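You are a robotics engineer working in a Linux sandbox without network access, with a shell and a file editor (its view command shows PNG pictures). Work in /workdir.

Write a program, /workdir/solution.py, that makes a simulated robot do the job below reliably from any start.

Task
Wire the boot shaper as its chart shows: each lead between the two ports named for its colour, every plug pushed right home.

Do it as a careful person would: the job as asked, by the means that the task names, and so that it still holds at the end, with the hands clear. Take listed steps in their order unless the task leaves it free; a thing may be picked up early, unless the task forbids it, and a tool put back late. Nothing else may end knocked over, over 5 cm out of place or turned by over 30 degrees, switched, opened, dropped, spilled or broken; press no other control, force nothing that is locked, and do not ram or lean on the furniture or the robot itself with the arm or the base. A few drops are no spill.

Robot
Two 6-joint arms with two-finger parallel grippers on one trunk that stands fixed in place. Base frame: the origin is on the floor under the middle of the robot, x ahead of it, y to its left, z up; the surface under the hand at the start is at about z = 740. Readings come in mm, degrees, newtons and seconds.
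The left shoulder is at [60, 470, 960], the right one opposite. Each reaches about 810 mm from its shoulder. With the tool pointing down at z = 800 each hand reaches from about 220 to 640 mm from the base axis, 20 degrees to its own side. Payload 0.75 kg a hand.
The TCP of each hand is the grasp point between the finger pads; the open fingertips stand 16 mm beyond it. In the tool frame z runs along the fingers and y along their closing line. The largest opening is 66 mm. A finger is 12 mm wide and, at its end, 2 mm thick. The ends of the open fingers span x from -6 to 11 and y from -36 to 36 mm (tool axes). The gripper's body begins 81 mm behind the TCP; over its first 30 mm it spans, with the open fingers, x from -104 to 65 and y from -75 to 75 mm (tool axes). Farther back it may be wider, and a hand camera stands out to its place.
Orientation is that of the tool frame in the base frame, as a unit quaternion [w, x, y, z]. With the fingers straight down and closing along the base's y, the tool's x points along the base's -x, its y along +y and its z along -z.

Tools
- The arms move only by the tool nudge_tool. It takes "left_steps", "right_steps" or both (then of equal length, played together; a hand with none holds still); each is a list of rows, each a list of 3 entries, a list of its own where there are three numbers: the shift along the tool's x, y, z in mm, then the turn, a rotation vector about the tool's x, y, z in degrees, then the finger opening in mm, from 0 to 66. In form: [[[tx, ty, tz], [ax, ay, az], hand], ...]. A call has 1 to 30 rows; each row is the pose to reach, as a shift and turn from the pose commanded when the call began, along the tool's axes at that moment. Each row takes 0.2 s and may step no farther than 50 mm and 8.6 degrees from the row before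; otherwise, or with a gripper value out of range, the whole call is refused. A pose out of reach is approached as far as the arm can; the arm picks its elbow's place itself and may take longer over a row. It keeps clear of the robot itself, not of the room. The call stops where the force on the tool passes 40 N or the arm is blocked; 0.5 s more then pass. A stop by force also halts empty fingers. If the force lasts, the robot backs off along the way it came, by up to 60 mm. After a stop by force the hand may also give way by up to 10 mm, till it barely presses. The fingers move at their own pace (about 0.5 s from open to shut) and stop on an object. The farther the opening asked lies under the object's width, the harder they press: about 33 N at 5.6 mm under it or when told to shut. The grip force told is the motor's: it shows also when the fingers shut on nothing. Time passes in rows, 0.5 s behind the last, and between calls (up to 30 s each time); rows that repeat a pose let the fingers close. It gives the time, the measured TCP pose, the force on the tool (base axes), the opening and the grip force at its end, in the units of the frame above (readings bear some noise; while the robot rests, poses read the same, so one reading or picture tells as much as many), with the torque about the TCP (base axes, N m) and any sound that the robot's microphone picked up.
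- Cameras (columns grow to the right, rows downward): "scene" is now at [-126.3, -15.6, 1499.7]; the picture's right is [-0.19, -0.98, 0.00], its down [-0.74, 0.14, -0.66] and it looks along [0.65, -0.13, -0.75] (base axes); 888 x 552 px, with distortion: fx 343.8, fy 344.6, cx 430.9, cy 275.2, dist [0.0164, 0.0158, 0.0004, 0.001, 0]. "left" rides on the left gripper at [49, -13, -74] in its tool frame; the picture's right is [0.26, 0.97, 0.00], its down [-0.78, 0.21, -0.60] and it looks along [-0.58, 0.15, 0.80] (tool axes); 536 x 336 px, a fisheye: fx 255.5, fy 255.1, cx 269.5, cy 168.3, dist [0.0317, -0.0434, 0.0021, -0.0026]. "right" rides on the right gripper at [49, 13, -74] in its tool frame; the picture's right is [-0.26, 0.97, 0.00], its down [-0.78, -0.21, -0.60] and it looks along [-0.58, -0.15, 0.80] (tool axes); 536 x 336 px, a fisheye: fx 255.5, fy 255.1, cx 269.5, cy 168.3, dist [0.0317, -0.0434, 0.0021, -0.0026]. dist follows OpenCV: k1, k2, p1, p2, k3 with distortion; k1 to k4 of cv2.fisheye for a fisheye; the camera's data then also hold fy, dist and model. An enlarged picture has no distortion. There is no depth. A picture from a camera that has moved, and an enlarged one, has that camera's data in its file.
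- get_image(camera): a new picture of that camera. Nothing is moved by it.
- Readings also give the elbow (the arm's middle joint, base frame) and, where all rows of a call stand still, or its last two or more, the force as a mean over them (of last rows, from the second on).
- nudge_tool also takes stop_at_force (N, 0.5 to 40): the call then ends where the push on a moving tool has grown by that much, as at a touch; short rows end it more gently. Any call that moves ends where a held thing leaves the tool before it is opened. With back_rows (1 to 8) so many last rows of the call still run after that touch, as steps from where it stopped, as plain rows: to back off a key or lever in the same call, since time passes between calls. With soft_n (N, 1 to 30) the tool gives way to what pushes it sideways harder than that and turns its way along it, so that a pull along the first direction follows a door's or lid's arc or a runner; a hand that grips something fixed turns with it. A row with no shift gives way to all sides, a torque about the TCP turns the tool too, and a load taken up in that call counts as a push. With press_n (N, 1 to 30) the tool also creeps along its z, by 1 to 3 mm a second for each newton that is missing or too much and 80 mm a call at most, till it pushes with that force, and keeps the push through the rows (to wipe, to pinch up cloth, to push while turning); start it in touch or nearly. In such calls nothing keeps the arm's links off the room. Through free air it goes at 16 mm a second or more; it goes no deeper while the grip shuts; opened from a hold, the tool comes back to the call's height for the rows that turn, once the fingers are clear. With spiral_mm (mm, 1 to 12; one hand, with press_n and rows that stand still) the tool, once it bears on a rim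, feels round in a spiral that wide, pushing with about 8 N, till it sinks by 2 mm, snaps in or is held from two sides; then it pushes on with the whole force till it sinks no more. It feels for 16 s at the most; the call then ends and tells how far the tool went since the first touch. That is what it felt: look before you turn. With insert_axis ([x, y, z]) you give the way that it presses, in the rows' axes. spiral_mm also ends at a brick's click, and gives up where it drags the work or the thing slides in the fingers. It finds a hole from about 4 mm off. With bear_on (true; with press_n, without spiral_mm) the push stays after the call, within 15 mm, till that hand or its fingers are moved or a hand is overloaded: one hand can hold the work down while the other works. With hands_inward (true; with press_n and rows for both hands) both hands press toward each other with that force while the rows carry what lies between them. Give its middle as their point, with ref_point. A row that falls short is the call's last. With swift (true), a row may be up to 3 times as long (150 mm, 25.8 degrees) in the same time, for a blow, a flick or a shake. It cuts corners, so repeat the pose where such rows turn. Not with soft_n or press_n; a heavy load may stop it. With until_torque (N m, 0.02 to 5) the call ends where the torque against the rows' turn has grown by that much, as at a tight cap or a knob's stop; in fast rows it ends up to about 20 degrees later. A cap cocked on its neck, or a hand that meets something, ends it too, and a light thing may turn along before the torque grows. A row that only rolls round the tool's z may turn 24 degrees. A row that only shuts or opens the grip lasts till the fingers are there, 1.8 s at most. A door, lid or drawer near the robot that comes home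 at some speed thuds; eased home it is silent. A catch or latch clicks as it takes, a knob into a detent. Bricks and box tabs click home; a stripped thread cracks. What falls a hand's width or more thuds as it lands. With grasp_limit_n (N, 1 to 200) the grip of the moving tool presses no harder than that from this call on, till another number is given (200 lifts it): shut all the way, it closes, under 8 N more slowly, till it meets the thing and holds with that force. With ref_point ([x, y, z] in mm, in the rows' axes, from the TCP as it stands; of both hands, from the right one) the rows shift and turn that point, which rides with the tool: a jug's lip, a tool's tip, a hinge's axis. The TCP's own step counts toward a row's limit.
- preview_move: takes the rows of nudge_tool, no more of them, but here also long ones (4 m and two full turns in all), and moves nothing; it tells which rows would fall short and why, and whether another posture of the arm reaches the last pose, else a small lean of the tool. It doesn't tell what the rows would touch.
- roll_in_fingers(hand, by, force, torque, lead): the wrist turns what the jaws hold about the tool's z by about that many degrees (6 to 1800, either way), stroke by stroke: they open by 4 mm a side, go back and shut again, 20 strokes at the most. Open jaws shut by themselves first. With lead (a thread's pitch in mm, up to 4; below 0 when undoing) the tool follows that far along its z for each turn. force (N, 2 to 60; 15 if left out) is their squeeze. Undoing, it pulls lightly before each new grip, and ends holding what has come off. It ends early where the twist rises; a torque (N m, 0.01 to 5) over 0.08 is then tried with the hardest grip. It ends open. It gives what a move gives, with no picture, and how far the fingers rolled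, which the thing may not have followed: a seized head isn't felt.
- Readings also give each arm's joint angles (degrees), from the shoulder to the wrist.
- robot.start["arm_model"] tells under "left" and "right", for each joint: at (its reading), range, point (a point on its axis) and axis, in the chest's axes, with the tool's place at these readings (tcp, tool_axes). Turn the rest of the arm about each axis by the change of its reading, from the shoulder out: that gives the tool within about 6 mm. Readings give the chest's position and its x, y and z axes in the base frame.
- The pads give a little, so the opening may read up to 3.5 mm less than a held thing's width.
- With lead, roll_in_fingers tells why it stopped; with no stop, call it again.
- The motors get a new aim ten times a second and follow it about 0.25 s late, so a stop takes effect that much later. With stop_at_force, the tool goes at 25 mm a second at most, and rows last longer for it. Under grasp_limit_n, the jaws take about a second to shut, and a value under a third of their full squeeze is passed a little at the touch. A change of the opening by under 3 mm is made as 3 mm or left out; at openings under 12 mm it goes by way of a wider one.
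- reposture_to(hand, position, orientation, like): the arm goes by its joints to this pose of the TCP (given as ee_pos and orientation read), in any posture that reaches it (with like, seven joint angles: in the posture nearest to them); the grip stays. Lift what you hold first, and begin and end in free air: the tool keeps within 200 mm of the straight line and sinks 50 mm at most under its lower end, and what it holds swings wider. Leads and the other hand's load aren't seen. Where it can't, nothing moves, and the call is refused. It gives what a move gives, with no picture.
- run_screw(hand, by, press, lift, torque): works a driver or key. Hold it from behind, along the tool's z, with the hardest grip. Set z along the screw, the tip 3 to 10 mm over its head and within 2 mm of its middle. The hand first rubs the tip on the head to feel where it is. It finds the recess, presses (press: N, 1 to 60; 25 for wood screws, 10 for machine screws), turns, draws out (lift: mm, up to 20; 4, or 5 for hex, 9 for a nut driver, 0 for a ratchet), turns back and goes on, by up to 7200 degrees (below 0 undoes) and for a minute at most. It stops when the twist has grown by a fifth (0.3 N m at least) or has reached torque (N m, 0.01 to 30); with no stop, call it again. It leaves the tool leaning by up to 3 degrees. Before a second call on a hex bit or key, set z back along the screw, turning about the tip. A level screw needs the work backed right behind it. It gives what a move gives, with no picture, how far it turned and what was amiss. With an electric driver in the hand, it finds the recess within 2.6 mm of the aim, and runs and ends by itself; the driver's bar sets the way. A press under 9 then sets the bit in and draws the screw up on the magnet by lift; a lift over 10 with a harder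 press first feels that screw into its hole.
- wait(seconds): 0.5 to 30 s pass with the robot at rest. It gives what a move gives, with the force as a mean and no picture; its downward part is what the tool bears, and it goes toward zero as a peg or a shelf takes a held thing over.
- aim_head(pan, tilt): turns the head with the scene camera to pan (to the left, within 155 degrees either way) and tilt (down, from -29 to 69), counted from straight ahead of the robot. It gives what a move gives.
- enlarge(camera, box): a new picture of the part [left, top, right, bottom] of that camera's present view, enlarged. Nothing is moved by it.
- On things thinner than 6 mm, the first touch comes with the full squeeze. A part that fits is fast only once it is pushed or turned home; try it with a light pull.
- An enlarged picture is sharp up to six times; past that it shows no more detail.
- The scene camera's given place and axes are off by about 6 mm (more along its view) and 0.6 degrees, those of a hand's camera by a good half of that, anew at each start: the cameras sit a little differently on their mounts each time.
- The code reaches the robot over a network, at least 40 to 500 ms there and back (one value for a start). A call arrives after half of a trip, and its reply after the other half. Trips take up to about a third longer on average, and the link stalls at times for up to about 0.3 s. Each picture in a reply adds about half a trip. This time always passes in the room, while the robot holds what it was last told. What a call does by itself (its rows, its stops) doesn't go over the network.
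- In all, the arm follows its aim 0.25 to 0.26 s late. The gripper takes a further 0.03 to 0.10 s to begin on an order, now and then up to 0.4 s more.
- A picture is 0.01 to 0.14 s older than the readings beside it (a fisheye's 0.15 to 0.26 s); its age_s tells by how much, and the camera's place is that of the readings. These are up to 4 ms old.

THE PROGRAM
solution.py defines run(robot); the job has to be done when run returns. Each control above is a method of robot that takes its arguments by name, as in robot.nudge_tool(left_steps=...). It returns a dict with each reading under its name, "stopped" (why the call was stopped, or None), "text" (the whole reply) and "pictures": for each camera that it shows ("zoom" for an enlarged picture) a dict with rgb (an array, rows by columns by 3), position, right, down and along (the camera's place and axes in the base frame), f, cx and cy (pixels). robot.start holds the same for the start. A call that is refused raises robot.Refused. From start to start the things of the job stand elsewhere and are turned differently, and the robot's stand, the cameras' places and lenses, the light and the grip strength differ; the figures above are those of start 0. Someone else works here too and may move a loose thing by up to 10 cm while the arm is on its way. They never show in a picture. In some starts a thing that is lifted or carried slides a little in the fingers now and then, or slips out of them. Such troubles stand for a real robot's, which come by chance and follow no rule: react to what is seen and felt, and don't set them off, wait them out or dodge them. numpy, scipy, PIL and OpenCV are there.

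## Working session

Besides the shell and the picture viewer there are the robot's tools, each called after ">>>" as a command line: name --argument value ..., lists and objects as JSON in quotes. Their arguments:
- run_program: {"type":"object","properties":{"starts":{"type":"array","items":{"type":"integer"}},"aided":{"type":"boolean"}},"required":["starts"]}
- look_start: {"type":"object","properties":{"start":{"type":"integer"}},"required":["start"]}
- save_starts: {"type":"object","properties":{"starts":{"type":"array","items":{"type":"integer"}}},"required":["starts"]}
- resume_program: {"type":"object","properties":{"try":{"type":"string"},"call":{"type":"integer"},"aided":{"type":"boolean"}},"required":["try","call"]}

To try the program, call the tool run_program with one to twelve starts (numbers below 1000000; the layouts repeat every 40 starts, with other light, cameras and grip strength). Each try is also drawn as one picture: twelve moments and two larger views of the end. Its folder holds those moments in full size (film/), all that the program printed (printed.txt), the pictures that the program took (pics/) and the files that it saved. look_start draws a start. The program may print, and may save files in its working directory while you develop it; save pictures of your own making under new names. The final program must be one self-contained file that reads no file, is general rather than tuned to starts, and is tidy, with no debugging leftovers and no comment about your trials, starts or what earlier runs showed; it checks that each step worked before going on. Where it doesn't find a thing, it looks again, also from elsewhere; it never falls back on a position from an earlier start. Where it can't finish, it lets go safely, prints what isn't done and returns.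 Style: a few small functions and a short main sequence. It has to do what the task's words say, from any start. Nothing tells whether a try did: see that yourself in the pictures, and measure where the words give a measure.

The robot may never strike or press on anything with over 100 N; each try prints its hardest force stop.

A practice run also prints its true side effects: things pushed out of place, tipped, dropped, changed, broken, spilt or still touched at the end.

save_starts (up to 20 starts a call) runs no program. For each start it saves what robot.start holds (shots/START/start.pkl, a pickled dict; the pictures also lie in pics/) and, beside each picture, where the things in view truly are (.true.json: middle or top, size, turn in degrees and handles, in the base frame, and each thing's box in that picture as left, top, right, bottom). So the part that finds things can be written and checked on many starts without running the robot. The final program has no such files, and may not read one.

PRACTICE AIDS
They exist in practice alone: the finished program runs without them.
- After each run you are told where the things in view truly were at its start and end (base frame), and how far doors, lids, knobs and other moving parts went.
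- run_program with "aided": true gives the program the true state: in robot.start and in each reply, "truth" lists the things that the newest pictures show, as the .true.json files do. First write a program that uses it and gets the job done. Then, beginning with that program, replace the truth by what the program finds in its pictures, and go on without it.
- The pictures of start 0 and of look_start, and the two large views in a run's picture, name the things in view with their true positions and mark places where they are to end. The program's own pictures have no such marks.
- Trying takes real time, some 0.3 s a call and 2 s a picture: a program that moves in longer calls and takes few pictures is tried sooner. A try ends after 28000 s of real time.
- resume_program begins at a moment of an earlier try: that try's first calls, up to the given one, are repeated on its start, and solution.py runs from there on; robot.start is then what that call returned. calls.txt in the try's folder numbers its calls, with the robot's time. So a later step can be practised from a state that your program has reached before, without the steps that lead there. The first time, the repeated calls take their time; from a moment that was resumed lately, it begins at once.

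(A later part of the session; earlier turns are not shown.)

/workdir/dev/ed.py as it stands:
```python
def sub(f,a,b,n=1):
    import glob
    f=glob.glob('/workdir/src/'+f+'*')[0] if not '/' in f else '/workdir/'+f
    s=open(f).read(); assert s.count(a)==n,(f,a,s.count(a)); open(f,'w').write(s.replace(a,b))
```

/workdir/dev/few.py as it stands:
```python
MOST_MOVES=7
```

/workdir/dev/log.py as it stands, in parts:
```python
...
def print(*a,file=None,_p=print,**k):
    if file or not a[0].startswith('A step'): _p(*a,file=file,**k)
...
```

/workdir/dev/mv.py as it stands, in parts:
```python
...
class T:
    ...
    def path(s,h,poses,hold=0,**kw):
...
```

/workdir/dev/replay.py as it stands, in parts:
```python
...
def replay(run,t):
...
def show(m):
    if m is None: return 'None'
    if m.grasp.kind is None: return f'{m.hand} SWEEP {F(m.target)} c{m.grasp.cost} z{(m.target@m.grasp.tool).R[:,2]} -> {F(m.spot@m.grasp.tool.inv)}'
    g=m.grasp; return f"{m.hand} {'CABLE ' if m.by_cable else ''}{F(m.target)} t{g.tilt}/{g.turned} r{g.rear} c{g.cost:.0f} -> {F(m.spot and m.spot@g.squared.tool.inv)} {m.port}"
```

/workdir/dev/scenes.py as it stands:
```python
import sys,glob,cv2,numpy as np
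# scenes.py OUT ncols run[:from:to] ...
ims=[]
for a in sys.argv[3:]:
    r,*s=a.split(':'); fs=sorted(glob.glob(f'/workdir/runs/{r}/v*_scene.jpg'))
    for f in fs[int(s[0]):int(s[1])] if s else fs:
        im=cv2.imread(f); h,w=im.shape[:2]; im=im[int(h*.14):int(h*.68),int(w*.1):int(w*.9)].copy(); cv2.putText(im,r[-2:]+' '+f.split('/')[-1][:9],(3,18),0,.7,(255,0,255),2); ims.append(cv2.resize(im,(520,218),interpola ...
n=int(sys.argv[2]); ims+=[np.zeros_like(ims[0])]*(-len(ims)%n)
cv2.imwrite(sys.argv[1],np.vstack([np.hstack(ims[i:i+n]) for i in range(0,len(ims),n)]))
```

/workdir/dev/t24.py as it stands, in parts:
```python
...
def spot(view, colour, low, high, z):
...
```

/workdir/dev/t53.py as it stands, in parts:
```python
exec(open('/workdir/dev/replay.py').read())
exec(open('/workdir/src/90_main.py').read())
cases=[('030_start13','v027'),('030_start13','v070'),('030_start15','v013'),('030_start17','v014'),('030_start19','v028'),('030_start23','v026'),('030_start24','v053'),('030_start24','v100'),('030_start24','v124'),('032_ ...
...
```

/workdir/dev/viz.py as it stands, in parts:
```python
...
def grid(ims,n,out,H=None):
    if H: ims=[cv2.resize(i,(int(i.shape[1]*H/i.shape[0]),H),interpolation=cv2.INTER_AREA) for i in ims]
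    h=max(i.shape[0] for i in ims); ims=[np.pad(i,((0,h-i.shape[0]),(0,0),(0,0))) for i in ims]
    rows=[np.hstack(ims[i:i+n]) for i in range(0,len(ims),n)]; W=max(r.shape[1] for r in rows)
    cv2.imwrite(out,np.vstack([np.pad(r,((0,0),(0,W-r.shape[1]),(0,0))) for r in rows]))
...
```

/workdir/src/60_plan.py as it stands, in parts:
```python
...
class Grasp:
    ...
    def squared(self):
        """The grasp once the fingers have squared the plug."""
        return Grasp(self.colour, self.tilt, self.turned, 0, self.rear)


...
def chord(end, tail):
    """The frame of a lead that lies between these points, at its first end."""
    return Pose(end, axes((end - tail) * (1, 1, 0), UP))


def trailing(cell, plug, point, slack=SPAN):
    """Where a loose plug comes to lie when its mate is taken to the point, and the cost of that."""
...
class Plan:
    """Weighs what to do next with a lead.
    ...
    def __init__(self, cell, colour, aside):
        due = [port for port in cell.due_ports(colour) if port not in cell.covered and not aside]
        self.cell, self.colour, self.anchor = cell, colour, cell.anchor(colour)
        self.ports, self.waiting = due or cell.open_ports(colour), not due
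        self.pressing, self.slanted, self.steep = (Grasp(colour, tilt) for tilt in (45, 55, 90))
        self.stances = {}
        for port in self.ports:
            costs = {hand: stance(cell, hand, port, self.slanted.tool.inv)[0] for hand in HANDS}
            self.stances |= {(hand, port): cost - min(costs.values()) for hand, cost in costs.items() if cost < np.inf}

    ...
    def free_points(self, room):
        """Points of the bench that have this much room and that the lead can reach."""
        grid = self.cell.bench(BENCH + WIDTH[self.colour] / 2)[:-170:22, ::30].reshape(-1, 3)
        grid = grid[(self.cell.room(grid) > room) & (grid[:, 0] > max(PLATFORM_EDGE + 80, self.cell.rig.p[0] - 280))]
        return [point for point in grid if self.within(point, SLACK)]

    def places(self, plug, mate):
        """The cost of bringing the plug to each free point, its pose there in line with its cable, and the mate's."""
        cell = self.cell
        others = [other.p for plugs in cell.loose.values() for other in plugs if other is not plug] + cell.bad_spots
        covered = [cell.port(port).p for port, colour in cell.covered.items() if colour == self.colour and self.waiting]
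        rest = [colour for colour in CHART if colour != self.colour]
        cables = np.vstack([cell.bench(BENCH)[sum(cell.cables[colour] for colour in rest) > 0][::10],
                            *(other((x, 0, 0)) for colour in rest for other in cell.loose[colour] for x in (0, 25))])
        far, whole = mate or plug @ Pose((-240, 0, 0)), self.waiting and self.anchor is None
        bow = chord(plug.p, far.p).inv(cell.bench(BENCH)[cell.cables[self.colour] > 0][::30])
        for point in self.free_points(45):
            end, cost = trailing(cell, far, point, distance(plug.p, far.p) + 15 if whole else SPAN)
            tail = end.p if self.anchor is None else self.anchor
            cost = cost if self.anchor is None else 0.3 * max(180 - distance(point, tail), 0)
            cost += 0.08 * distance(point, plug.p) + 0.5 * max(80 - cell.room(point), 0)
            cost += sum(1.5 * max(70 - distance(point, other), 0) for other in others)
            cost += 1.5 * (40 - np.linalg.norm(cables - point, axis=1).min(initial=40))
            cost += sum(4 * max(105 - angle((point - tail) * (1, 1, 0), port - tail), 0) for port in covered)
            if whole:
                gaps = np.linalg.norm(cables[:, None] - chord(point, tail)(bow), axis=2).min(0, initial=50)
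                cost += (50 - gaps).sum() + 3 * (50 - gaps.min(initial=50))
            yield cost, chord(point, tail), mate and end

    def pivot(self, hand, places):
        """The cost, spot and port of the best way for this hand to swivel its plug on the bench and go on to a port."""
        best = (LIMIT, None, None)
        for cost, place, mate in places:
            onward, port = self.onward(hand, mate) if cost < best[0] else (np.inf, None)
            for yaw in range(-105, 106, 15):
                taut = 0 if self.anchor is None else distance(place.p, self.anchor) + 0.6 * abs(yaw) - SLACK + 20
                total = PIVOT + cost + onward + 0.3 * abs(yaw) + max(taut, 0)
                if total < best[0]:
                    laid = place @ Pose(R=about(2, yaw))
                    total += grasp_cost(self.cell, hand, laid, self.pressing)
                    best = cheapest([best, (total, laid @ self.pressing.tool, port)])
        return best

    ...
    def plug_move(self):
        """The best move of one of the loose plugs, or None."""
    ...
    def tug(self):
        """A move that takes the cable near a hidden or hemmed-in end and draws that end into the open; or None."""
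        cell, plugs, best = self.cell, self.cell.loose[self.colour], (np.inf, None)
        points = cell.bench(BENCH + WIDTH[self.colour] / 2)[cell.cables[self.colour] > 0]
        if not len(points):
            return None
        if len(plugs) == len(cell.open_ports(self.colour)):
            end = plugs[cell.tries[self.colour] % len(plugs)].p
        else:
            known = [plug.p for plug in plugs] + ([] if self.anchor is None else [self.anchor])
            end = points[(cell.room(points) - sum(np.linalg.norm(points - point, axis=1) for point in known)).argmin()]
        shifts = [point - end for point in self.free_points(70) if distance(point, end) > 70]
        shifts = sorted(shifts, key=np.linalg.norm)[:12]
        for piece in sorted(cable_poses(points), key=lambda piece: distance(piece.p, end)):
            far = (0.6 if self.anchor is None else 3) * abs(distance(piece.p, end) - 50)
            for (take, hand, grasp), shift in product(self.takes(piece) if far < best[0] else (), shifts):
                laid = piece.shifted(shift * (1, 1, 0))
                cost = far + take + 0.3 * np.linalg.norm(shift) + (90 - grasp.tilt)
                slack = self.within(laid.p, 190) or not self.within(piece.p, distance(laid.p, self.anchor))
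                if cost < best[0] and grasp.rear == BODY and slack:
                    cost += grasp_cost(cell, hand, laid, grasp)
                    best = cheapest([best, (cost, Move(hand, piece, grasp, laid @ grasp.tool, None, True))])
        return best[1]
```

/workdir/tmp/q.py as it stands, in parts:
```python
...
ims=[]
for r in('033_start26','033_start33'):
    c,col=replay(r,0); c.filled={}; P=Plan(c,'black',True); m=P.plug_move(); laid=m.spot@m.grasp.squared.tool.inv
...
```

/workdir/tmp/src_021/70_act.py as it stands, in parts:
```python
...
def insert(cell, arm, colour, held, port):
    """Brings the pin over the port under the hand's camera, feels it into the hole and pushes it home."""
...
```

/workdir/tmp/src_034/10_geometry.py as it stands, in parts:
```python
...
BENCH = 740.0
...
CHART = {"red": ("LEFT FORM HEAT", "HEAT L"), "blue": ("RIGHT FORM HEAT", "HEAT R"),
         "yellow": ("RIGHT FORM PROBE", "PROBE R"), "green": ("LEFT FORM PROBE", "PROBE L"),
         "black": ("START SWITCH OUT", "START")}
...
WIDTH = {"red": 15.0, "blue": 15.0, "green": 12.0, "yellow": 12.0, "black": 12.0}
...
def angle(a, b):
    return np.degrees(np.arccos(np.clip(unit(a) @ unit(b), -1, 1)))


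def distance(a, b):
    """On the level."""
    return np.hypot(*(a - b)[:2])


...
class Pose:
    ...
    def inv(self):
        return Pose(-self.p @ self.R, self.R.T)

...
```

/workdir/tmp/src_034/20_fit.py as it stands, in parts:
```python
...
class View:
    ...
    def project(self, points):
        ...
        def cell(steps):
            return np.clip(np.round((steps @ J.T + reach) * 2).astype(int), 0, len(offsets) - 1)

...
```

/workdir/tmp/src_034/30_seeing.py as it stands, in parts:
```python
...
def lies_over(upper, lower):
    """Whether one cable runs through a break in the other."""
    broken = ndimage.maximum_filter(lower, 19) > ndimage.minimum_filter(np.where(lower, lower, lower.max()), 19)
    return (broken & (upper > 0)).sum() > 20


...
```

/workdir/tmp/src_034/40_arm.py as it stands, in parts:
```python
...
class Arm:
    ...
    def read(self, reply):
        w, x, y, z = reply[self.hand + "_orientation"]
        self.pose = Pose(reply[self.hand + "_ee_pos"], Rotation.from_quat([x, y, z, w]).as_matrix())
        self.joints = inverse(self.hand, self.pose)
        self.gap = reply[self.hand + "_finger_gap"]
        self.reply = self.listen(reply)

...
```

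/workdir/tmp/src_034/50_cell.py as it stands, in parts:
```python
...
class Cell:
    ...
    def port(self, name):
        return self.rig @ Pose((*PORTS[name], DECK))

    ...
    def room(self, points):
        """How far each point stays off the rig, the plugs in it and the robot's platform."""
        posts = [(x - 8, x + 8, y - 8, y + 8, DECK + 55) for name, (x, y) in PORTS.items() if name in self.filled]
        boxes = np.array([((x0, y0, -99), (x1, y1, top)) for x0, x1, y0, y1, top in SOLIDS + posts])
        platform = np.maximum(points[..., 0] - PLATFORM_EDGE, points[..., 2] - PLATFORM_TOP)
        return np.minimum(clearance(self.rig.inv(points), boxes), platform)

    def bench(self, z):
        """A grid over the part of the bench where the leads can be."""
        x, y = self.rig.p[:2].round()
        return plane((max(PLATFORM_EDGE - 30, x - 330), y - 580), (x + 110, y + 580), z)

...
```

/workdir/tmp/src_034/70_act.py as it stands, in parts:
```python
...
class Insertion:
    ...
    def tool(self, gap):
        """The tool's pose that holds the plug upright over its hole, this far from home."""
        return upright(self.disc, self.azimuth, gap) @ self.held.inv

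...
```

```bash
cd /workdir && cat > dev/t60.py <<'E'
exec(open('/workdir/dev/replay.py').read())
exec(open('/workdir/src/90_main.py').read())
from multiprocessing import Pool
cases=[('034_start66',13),('034_start66',60),('034_start73',12),('034_start73',55),('034_start73',99),('034_start73',240),('034_start73',371),('033_start26',0),('033_start33',0)]
def job(a):
    c,col=replay(*a); c.filled={k:None for k in c.filled}
    t=time.time(); m=Plan(c,'black',True).plug_move()
    im=(255*(c.view.rgb[...,::-1].clip(0,255)/255)**.7).astype(np.uint8).copy()
    if m:
        plug=min(c.loose['black'],key=lambda p:distance(p.p,m.target.p)); far=[p for p in c.loose['black'] if p is not plug][0]
        pt=(m.spot@m.grasp.squared.tool.inv).p; end,_=trailing(c,far,pt,distance(plug.p,far.p)+15)
        bow=chord(plug.p,far.p).inv(c.bench(BENCH)[c.cables['black']>0][::30])
        for q in c.view.project(np.vstack([chord(pt,end.p)(bow),pt,end.p])): cv2.circle(im,(int(q[0]),int(q[1])),2,(255,0,255),-1)
    h,w=im.shape[:2]
    return f"{a} {lies_over(c.cables['black'],c.cables['red'])} {show(m)} {time.time()-t:.0f}s",im[int(h*.14):int(h*.68),:int(w*.55)]
R=Pool(2).map(job,cases)
print('\n'.join(r[0] for r in R)); grid([r[1] for r in R],3,'/workdir/tmp/s.png',280)
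E
python dev/t60.py
```

```text
('034_start66', 13) True left (423,221,746 y-102) t72/0 r3 c0 -> (521,403,746 y-68) None 1s
('034_start66', 60) True left (407,242,746 y-59) t90/180 r3 c0 -> (513,417,746 y-31) None 2s
('034_start73', 12) True left (323,274,746 y-96) t72/180 r3 c0 -> (447,409,746 y-54) None 1s
('034_start73', 55) True left (363,511,746 y72) t55/0 r3 c0 -> (322,362,746 y90) None 1s
('034_start73', 99) True left (325,548,746 y78) t55/0 r3 c0 -> (410,308,746 y43) None 1s
('034_start73', 240) False left (349,508,746 y72) t55/0 r3 c0 -> (321,400,746 y102) None 1s
('034_start73', 371) False left (349,508,746 y89) t72/0 r3 c0 -> (321,403,746 y101) None 1s
('033_start26', 0) True left (410,229,746 y-114) t72/0 r3 c0 -> (513,414,746 y-60) None 1s
('033_start33', 0) True left (341,270,746 y-84) t72/180 r3 c0 -> (469,433,746 y-46) None 1s
```

View /workdir/tmp/s.png

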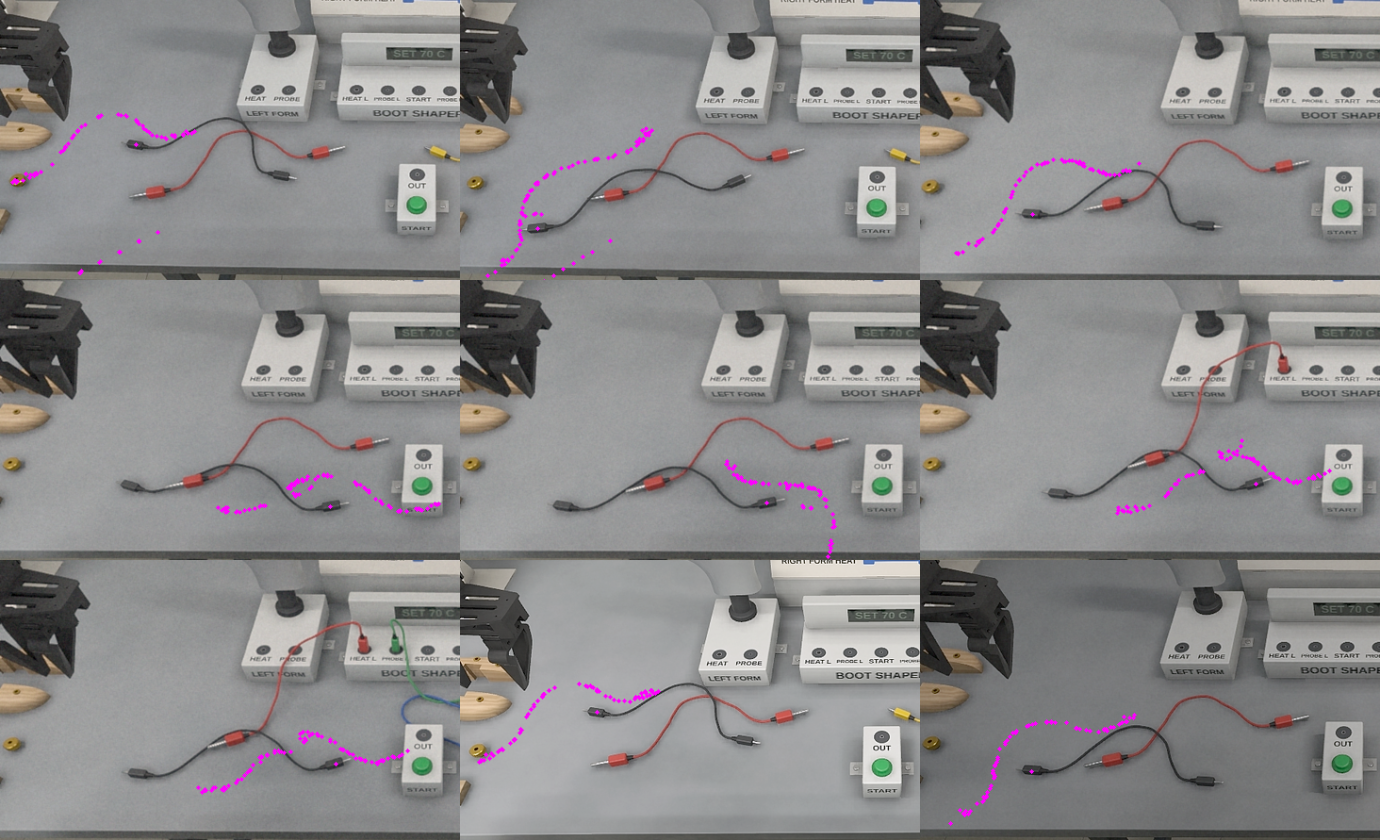

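```bash
cd /workdir && python - <<'E'
import sys
sys.path.insert(0,'dev')
from ed import sub
sub('60','''                cost += (50 - gaps).sum() + 3 * (50 - gaps.min(initial=50))
''','''                pushed = max(distance(plug.p, far.p) - distance(point, far.p), 0)
                cost += (50 - gaps).sum() + 3 * (50 - gaps.min(initial=50)) + 8 * pushed
''')
E
python dev/t60.py
```

```text
('034_start66', 13) True left (489,483,746 y78) t72/0 r23 c30 -> (367,-107,746 y-74) None 1s
('034_start66', 60) True left (407,242,746 y-59) t90/0 r3 c0 -> (337,117,746 y-87) None 1s
('034_start73', 12) True left (345,553,746 y84) t90/0 r3 c0 -> (337,-41,746 y-87) None 1s
('034_start73', 55) True left (325,186,746 y-78) t72/0 r3 c0 -> (344,-88,746 y-41) None 1s
('034_start73', 99) True left (330,231,746 y-78) t90/0 r3 c0 -> (322,-52,746 y-90) None 1s
('034_start73', 240) False left (366,192,746 y-78) t72/0 r3 c0 -> (343,-50,746 y-90) None 1s
('034_start73', 371) False left (349,508,746 y89) t72/0 r3 c0 -> (431,583,746 y80) None 1s
('033_start26', 0) True left (470,489,746 y78) t72/0 r3 c0 -> (403,504,746 y91) None 1s
('033_start33', 0) True left (356,551,746 y84) t55/0 r3 c0 -> (513,43,746 y-77) None 1s
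```

View /workdir/tmp/s.png

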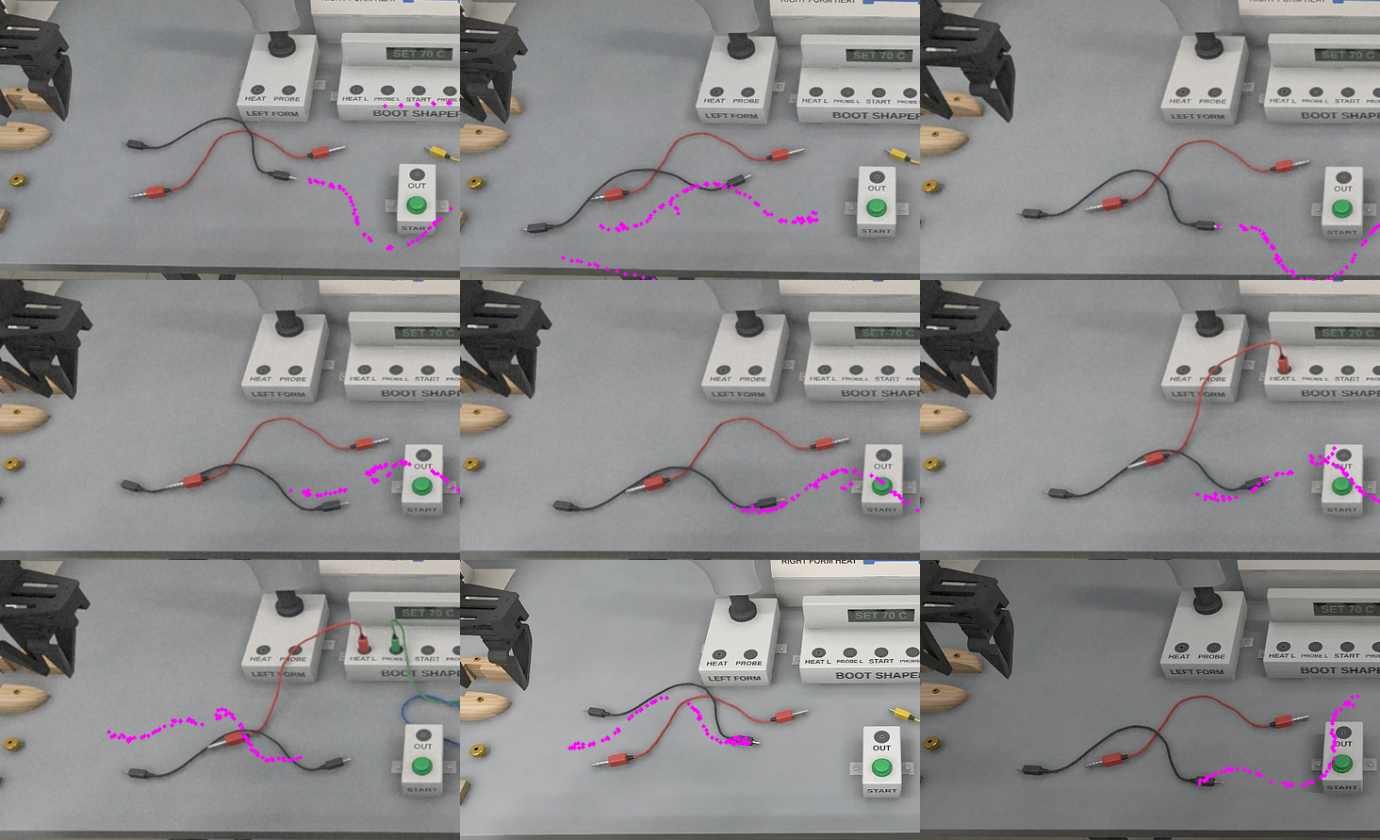

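```bash
cd /workdir && python - <<'E'
import sys
sys.path.insert(0,'dev')
from ed import sub
sub('60','''                gaps = np.linalg.norm(cables[:, None] - chord(point, tail)(bow), axis=2).min(0, initial=50)
                pushed = max(distance(plug.p, far.p) - distance(point, far.p), 0)
                cost += (50 - gaps).sum() + 3 * (50 - gaps.min(initial=50)) + 8 * pushed
''','''                laid = chord(point, tail)(bow)
                gaps = np.linalg.norm(cables[:, None] - laid, axis=2).min(0, initial=40)
                cost += 10 * (40 - gaps).sum() / max(len(laid), 1) + 4 * (40 - gaps.min(initial=40))
                cost += 8 * max(distance(plug.p, far.p) - distance(point, far.p), 0)
                cost += 30 * (cell.room(laid) < 0).sum() + 2 * angle(point - tail, plug.p - far.p)
''')
sub('60','''cell.bench(BENCH)[cell.cables[self.colour] > 0][::30])
''','''cell.bench(BENCH)[cell.cables[self.colour] > 0][::30])
        bow = bow[(np.abs(bow[:, 1]) < 130) & (bow[:, 0] < 0)]
''')
E
python dev/t60.py
```

```text
('034_start66', 13) True left (489,483,746 y78) t72/0 r3 c0 -> (455,523,746 y83) None 1s
('034_start66', 60) True left (407,242,746 y-59) t72/180 r3 c0 -> (381,117,746 y-81) None 1s
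('034_start73', 12) True left (323,274,746 y-96) t55/0 r3 c0 -> (315,169,746 y-94) None 1s
('034_start73', 55) True left (363,511,746 y72) t55/0 r3 c0 -> (476,542,746 y67) None 1s
('034_start73', 99) True left (325,548,746 y78) t55/0 r3 c0 -> (366,578,746 y84) None 1s
('034_start73', 240) False left (366,192,746 y-78) t90/0 r3 c0 -> (321,160,746 y-94) None 1s
('034_start73', 371) False left (349,508,746 y89) t72/0 r3 c0 -> (343,583,746 y93) None 1s
('033_start26', 0) True left (470,489,746 y78) t72/0 r3 c0 -> (403,504,746 y91) None 1s
('033_start33', 0) True left (356,551,746 y84) t72/0 r3 c0 -> (425,553,746 y73) None 1s
```

View /workdir/tmp/s.png

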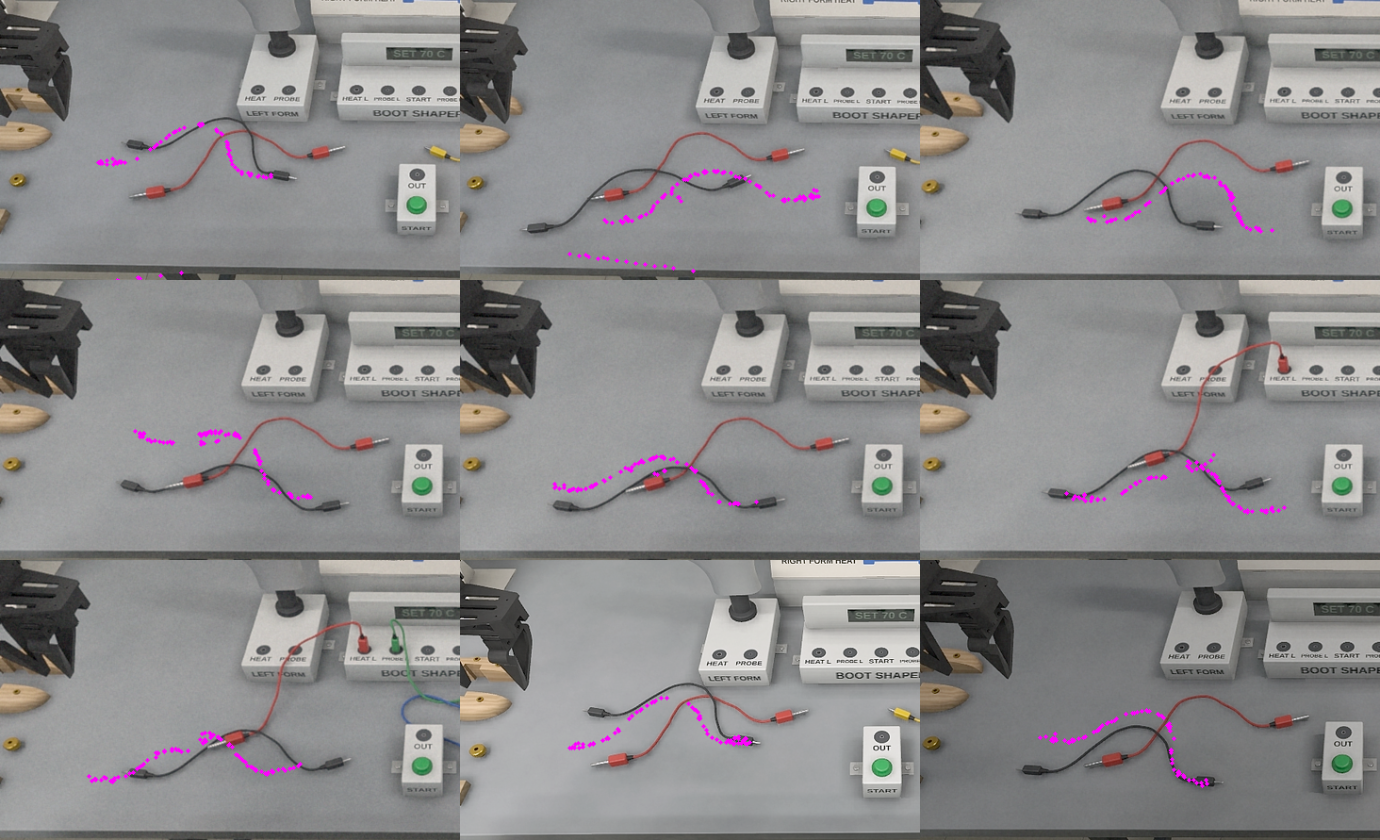

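```bash
cd /workdir && python - <<'E'
import sys
sys.path.insert(0,'dev')
from ed import sub
sub('60','''                gaps = np.linalg.norm(cables[:, None] - laid, axis=2).min(0, initial=40)
                cost += 10 * (40 - gaps).sum() / max(len(laid), 1) + 4 * (40 - gaps.min(initial=40))
                cost += 8 * max(distance(plug.p, far.p) - distance(point, far.p), 0)
''','''                ahead, aside, _ = (laid[:, None] - cables).T
                beyond = ((ahead + 35) * (np.abs(aside) < 20)).max(0, initial=0)
                cost += 5 * beyond.sum() / max(len(laid), 1) + 2 * beyond.max(initial=0)
                cost += 8 * max(distance(plug.p, far.p) - distance(point, far.p), 0)
''')
sub('60','''30 * (cell.room(laid) < 0).sum() + 2 * angle(point - tail, plug.p - far.p)''','''30 * (cell.room(laid) < 0).sum() + angle(point - tail, plug.p - far.p)''')
E
python dev/t60.py
```

```text
('034_start66', 13) True left (423,221,746 y-102) t72/0 r3 c0 -> (323,103,746 y-113) None 1s
('034_start66', 60) True left (407,242,746 y-59) t72/180 r3 c0 -> (381,117,746 y-81) None 1s
('034_start73', 12) True left (323,274,746 y-96) t55/0 r3 c0 -> (315,169,746 y-94) None 1s
('034_start73', 55) True left (363,511,746 y72) t55/0 r3 c0 -> (322,542,746 y90) None 1s
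('034_start73', 99) True left (330,231,746 y-78) t90/0 r3 c0 -> (322,158,746 y-90) None 1s
('034_start73', 240) False left (366,192,746 y-78) t90/0 r3 c0 -> (321,160,746 y-94) None 1s
('034_start73', 371) False left (365,194,746 y-78) t90/0 r3 c0 -> (321,163,746 y-94) None 1s
('033_start26', 0) True left (410,229,746 y-114) t72/0 r3 c0 -> (315,114,746 y-112) None 1s
('033_start33', 0) True left (341,270,746 y-84) t55/0 r3 c0 -> (337,163,746 y-92) None 1s
```

View /workdir/tmp/s.png

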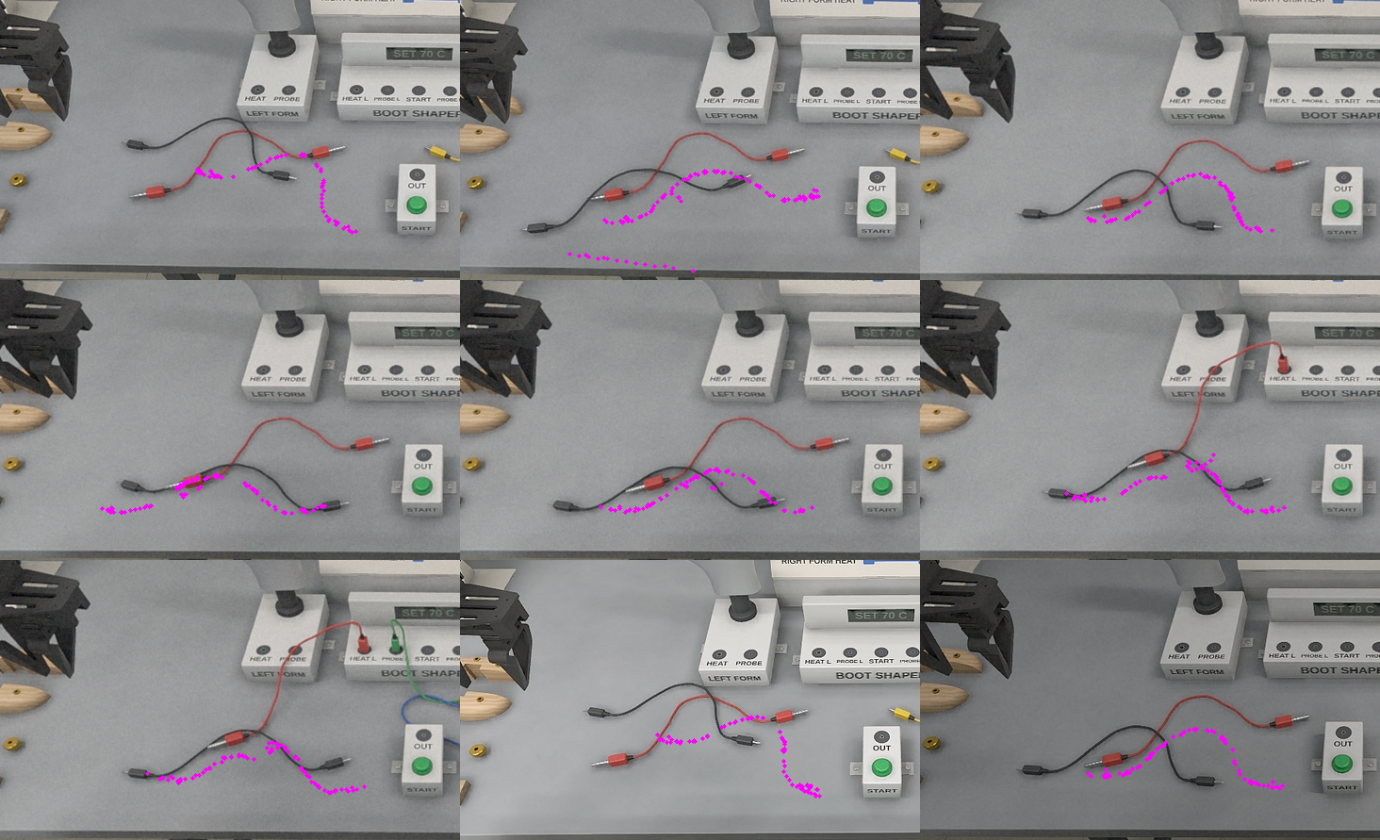

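```bash
cd /workdir && python - <<'E'
import sys
sys.path.insert(0,'dev')
from ed import sub
s=open('src/60_plan.py').read()
a=s.index('    def places(self, plug, mate):'); b=s.index('    def pivot(self, hand, places):')
s=s[:a]+'''    def overlap(self, plug, far, point, tail, cables):
        """The cost of what still lies beyond the other leads, or on the rig, once the whole lead is drawn to here."""
        old, new = distance(plug.p, far.p), distance(point, tail)
        bow = chord(plug.p, far.p).inv(self.cable[::30])
        laid = chord(point, tail)(bow[(np.abs(bow[:, 1]) < 130) & (bow[:, 0] < 0)] * (new / old, 1, 1))
        ahead, aside, _ = (laid[:, None] - cables).T
        beyond = ((ahead + 35) * (np.abs(aside) < 20)).max(0, initial=0)
        cost = 5 * beyond.sum() / max(len(laid), 1) + 2 * beyond.max(initial=0) + 30 * (self.cell.room(laid) < 0).sum()
        return cost + 8 * max(old - new, 0) + angle(point - tail, plug.p - far.p)

    def places(self, plug, mate):
        """The cost of bringing the plug to each free point, its pose there in line with its cable, and the mate's."""
        cell, far = self.cell, mate or plug @ Pose((-240, 0, 0))
        others = [other.p for plugs in cell.loose.values() for other in plugs if other is not plug] + cell.bad_spots
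        covered = [cell.port(port).p for port, colour in cell.covered.items() if colour == self.colour and self.waiting]
        rest = [colour for colour in CHART if colour != self.colour]
        cables = np.vstack([cell.bench(BENCH)[sum(cell.cables[colour] for colour in rest) > 0][::10],
                            *(other((x, 0, 0)) for colour in rest for other in cell.loose[colour] for x in (0, 25))])
        for point in self.free_points(45):
            end, cost = trailing(cell, far, point)
            tail = end.p if self.anchor is None else self.anchor
            cost = cost if self.anchor is None else 0.3 * max(180 - distance(point, tail), 0)
            cost += 0.08 * distance(point, plug.p) + 0.5 * max(80 - cell.room(point), 0)
            cost += sum(1.5 * max(70 - distance(point, other), 0) for other in others)
            cost += 1.5 * (40 - np.linalg.norm(cables - point, axis=1).min(initial=40))
            cost += sum(4 * max(105 - angle((point - tail) * (1, 1, 0), port - tail), 0) for port in covered)
            if self.waiting and self.anchor is None:
                cost += self.overlap(plug, far, point, tail, cables)
            yield cost, chord(point, tail), mate and end

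'''+s[b:]
open('src/60_plan.py','w').write(s)
sub('60','''        self.stances = {}
''','''        self.cable, self.stances = cell.bench(BENCH + WIDTH[colour] / 2)[cell.cables[colour] > 0], {}
''')
sub('60','''        cell, plugs, best = self.cell, self.cell.loose[self.colour], (np.inf, None)
        points = cell.bench(BENCH + WIDTH[self.colour] / 2)[cell.cables[self.colour] > 0]
''','''        cell, plugs, points, best = self.cell, self.cell.loose[self.colour], self.cable, (np.inf, None)
''')
E
sed -i 's/end,_=trailing(c,far,pt,distance(plug.p,far.p)+15)/end,_=trailing(c,far,pt)/' dev/t60.py; python dev/t60.py; echo "MOST_MOVES=4" > dev/few.py; ./build.sh log dev/few.py
```

```text
('034_start66', 13) True left (489,483,746 y78) t72/0 r3 c0 -> (323,493,746 y110) None 1s
('034_start66', 60) True left (407,242,746 y-59) t72/180 r3 c0 -> (381,117,746 y-81) None 1s
('034_start73', 12) True left (323,274,746 y-96) t55/0 r3 c0 -> (315,169,746 y-94) None 1s
('034_start73', 55) True left (363,511,746 y72) t55/0 r3 c0 -> (322,542,746 y90) None 1s
('034_start73', 99) True left (330,231,746 y-78) t90/0 r3 c0 -> (322,158,746 y-90) None 1s
('034_start73', 240) False left (366,192,746 y-78) t90/0 r3 c0 -> (321,160,746 y-94) None 1s
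('034_start73', 371) False left (365,194,746 y-78) t90/0 r3 c0 -> (321,163,746 y-94) None 1s
('033_start26', 0) True left (470,489,746 y78) t72/0 r3 c0 -> (315,504,746 y109) None 1s
('033_start33', 0) True left (341,270,746 y-84) t55/0 r3 c0 -> (337,163,746 y-92) None 1s
1738 solution.py
```

>>> run_program --starts '[66,73]' --aided true

```text
start 66: the program ran to its end; ended at 247 s after 121 calls; force stops 0; side effects: none; picture: runs/035_start66/film.png
truly, at the start (base frame, mm): red lead middle [468.0, 316.0, 743.0]; red plug middle [376.0, 441.0, 747.0], turned -53.0 degrees; red plug middle [469.0, 159.0, 747.0], turned -116.0 degrees; green lead middle [378.0, -275.0, 744.0]; green plug middle [328.0, -137.0, 746.0], turned 4.0 degrees; green plug middle [335.0, -416.0, 746.0], turned 155.0 degrees; black lead middle [498.0, 352.0, 744.0]; black plug middle [480.0, 499.0, 746.0], turned -74.0 degrees; black plug middle [416.0, 228.0, 746.0], turned 171.0 degrees; yellow lead middle [450.0, -182.0, 743.0]; yellow plug middle [472.0, -34.0, 746.0], turned -27.0 degrees; yellow plug middle [344.0, -288.0, 746.0], turned -3.0 degrees; blue lead middle [498.0, -272.0, 744.0]; blue plug middle [421.0, -138.0, 747.0], turned -26.0 degrees; blue plug middle [485.0, -427.0, 747.0], turned -113.0 degrees
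truly, at the end (base frame, mm): red lead middle [581.0, 205.0, 812.0]; red plug middle [492.0, 324.0, 751.0], turned -23.0 degrees; red plug middle [582.0, 112.0, 789.0], turned 177.0 degrees; green lead middle [489.0, -49.0, 745.0]; green plug middle [458.0, 103.0, 747.0], turned -17.0 degrees; green plug middle [474.0, -200.0, 753.0], turned -162.0 degrees; black lead middle [394.0, 263.0, 743.0]; black plug middle [346.0, 414.0, 746.0], turned 118.0 degrees; black plug middle [365.0, 108.0, 746.0], turned 64.0 degrees; yellow lead middle [448.0, -177.0, 743.0]; yellow plug middle [472.0, -33.0, 746.0], turned -49.0 degrees; yellow plug middle [345.0, -286.0, 746.0], turned 19.0 degrees; blue lead middle [499.0, -269.0, 744.0]; blue plug middle [416.0, -138.0, 747.0], turned 153.0 degrees; blue plug middle [485.0, -427.0, 747.0], turned 27.0 degrees; pressure stud middle [317.0, 681.0, 758.0], turned -90.0 degrees
truly, parts that move: spares box lid flap turns from 90 (shut) to 0 (open) degrees: 0 at the start, 0 to 0 on the way, 0 at the end
Not done: the red lead is not home in LEFT FORM HEAT.
Not done: the blue lead is not home in RIGHT FORM HEAT.
Not done: the blue lead is not home in HEAT R.
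Not done: the yellow lead is not home in RIGHT FORM PROBE.
Not done: the yellow lead is not home in PROBE R.
Not done: the green lead is not home in LEFT FORM PROBE.
Not done: the green lead is not home in PROBE L.
Not done: the black lead is not home in START SWITCH OUT.
Not done: the black lead is not home in START.

start 73: the program ran to its end; ended at 225 s after 126 calls; force stops 1, the hardest at 40 N; side effects: none; picture: runs/035_start73/film.png
truly, at the start (base frame, mm): red lead middle [454.0, 300.0, 743.0]; red plug middle [364.0, 428.0, 747.0], turned -54.0 degrees; red plug middle [447.0, 144.0, 747.0], turned -106.0 degrees; green lead middle [471.0, -205.0, 745.0]; green plug middle [480.0, -58.0, 746.0], turned -45.0 degrees; green plug middle [371.0, -310.0, 746.0], turned 162.0 degrees; black lead middle [388.0, 398.0, 744.0]; black plug middle [348.0, 541.0, 746.0], turned -71.0 degrees; black plug middle [327.0, 262.0, 746.0], turned 171.0 degrees; yellow lead middle [335.0, -237.0, 743.0]; yellow plug middle [296.0, -95.0, 746.0], turned -14.0 degrees; yellow plug middle [280.0, -374.0, 746.0], turned -178.0 degrees; blue lead middle [472.0, -197.0, 744.0]; blue plug middle [392.0, -66.0, 747.0], turned -121.0 degrees; blue plug middle [446.0, -349.0, 747.0], turned -8.0 degrees
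truly, at the end (base frame, mm): red lead middle [553.0, 263.0, 802.0]; red plug middle [426.0, 349.0, 747.0], turned -1.0 degrees; red plug middle [582.0, 162.0, 789.0], turned 175.0 degrees; green lead middle [482.0, -221.0, 745.0]; green plug middle [504.0, -83.0, 746.0], turned -31.0 degrees; green plug middle [371.0, -310.0, 746.0], turned 164.0 degrees; black lead middle [390.0, 312.0, 749.0]; black plug middle [344.0, 450.0, 747.0], turned 5.0 degrees; black plug middle [327.0, 181.0, 746.0], turned 37.0 degrees; yellow lead middle [335.0, -237.0, 743.0]; yellow plug middle [296.0, -95.0, 746.0], turned -14.0 degrees; yellow plug middle [280.0, -374.0, 746.0], turned -178.0 degrees; blue lead middle [484.0, -210.0, 744.0]; blue plug middle [415.0, -80.0, 747.0], turned -84.0 degrees; blue plug middle [445.0, -350.0, 747.0], turned 175.0 degrees; spares box lid flap middle [472.0, -627.0, 741.0], turned to 0.0 degrees (shut 90.0, open 0.0)
truly, parts that move: spares box lid flap turns from 90 (shut) to 0 (open) degrees: 0 at the start, 0 to 0 on the way, 0 at the end
Not done: the red lead is not home in LEFT FORM HEAT.
Not done: the blue lead is not home in RIGHT FORM HEAT.
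Not done: the blue lead is not home in HEAT R.
Not done: the yellow lead is not home in RIGHT FORM PROBE.
Not done: the yellow lead is not home in PROBE R.
Not done: the green lead is not home in LEFT FORM PROBE.
Not done: the green lead is not home in PROBE L.
Not done: the black lead is not home in START SWITCH OUT.
Not done: the black lead is not home in START.
```

```bash
cd /workdir && python dev/sum.py runs/035* && python dev/scenes.py tmp/s.png 4 035_start66 035_start73; grep -E "PLAN|TROUBLE|thud|40 N" runs/035_start66/log.txt runs/035_start73/log.txt | cut -c10-190
```

```text
== runs/035_start66 1/10 R R D12 R | 247.1 END real 543
== runs/035_start73 1/10 R R* D14 R | 224.4 END real 487
start66/log.txt:  13.4 PLAN left  (489,483,746 y78 p0) t72/0 c0 -> (323,492,746 y110 p-0) 
start66/log.txt:  60.6 PLAN left  (408,235,746 y-72 p0) t90/0 c0 -> (359,116,746 y-84 p0) 
start66/log.txt: 111.7 PLAN left  (464,169,748 y-72 p0) t55/0 c0 ->  HEAT L
start66/log.txt: 181.7 PLAN left  (324,-131,746 y90 p0) t55/180 c26 -> (450,111,746 y77 p0) 
start73/log.txt:  12.8 PLAN left  (323,274,746 y-96 p0) t55/0 c0 -> (314,169,746 y-95 p0) 
start73/log.txt:  58.0 PLAN left  (394,462,746 y66 p0) t90/180 c13 -> (323,482,746 y91 p0) 
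start73/log.txt:  89.5      ! stopped in row 3 (left hand): F passed its limit at 40 N 
start73/log.txt:  98.7 PLAN left  (444,147,748 y-72 p0) t55/0 c0 ->  HEAT L
start73/log.txt: 175.0 PLAN left  (480,-64,746 y66 p0) t55/180r-24 c67 -> (476,246,746 y79 p0) 
```

View /workdir/tmp/s.png

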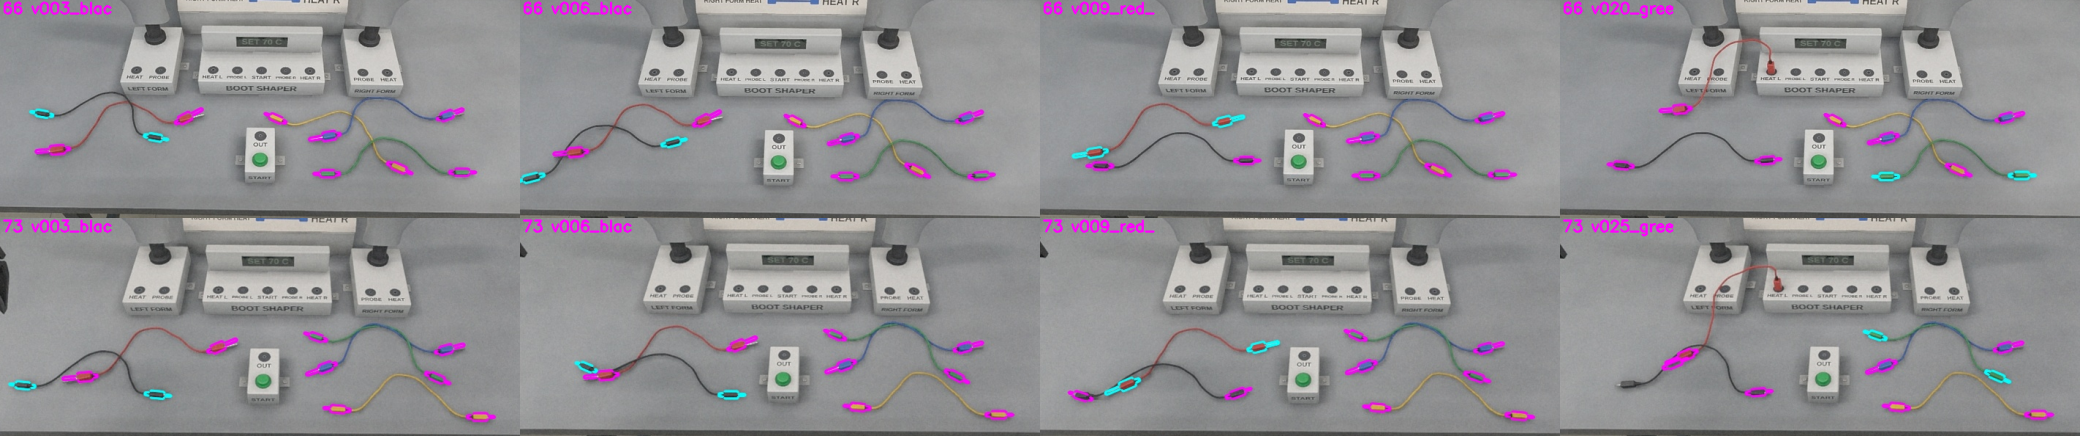

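```bash
cd /workdir && python - <<'E'
import sys
sys.path.insert(0,'dev')
from ed import sub
sub('90','''def in_the_way(cell, colour):''','''def under_black(cell, colour):
    """Whether the switch's lead lies over this one, or has been drawn off it only as far as a plug's neck."""
    black = cell.bench(BENCH)[cell.cables["black"] > 0]
    necks = [plug((-20, 0, 0)) for plug in cell.loose[colour] if cell.clearings["black"]]
    caught = any(distance(point, neck) < 8 for point, neck in product(black, necks))
    return caught or lies_over(cell.cables["black"], cell.cables[colour])


def in_the_way(cell, colour):''')
sub('90','''lies_over(cell.cables["black"], cell.cables[colour]):
        return "black"''','''under_black(cell, colour):
        return "black"''')
E
cat > dev/t61.py <<'E'
exec(open('/workdir/dev/replay.py').read())
exec(open('/workdir/src/90_main.py').read())
for a in [('035_start73',98),('035_start73',175),('034_start73',240),('034_start73',371),('035_start66',111),('035_start66',181),('034_start66',323)]:
    c,col=replay(*a); c.filled={k:None for k in c.filled}; c.clearings['black']=2
    print(a,under_black(c,'red'),in_the_way(c,'red'),show(Plan(c,'black',True).plug_move()) if in_the_way(c,'red') else '')
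E
python dev/t61.py; ./build.sh log
```

```text
('035_start73', 98) True None 
('035_start73', 175) True black left (403,366,746 y-59) t90/0 r3 c0 -> (344,546,746 y88) None
('034_start73', 240) True black left (366,192,746 y-78) t90/0 r3 c0 -> (321,160,746 y-94) None
('034_start73', 371) True black left (365,194,746 y-78) t90/0 r3 c0 -> (321,163,746 y-94) None
('035_start66', 111) False None 
1745 solution.pyTraceback (most recent call last):
  File "/workdir/dev/t61.py", line 5, in <module>
    print(a,under_black(c,'red'),in_the_way(c,'red'),show(Plan(c,'black',True).plug_move()) if in_the_way(c,'red') else '')
                                 ~~~~~~~~~~^^^^^^^^^
  File "<string>", line 37, in in_the_way
IndexError: list index out of range
```

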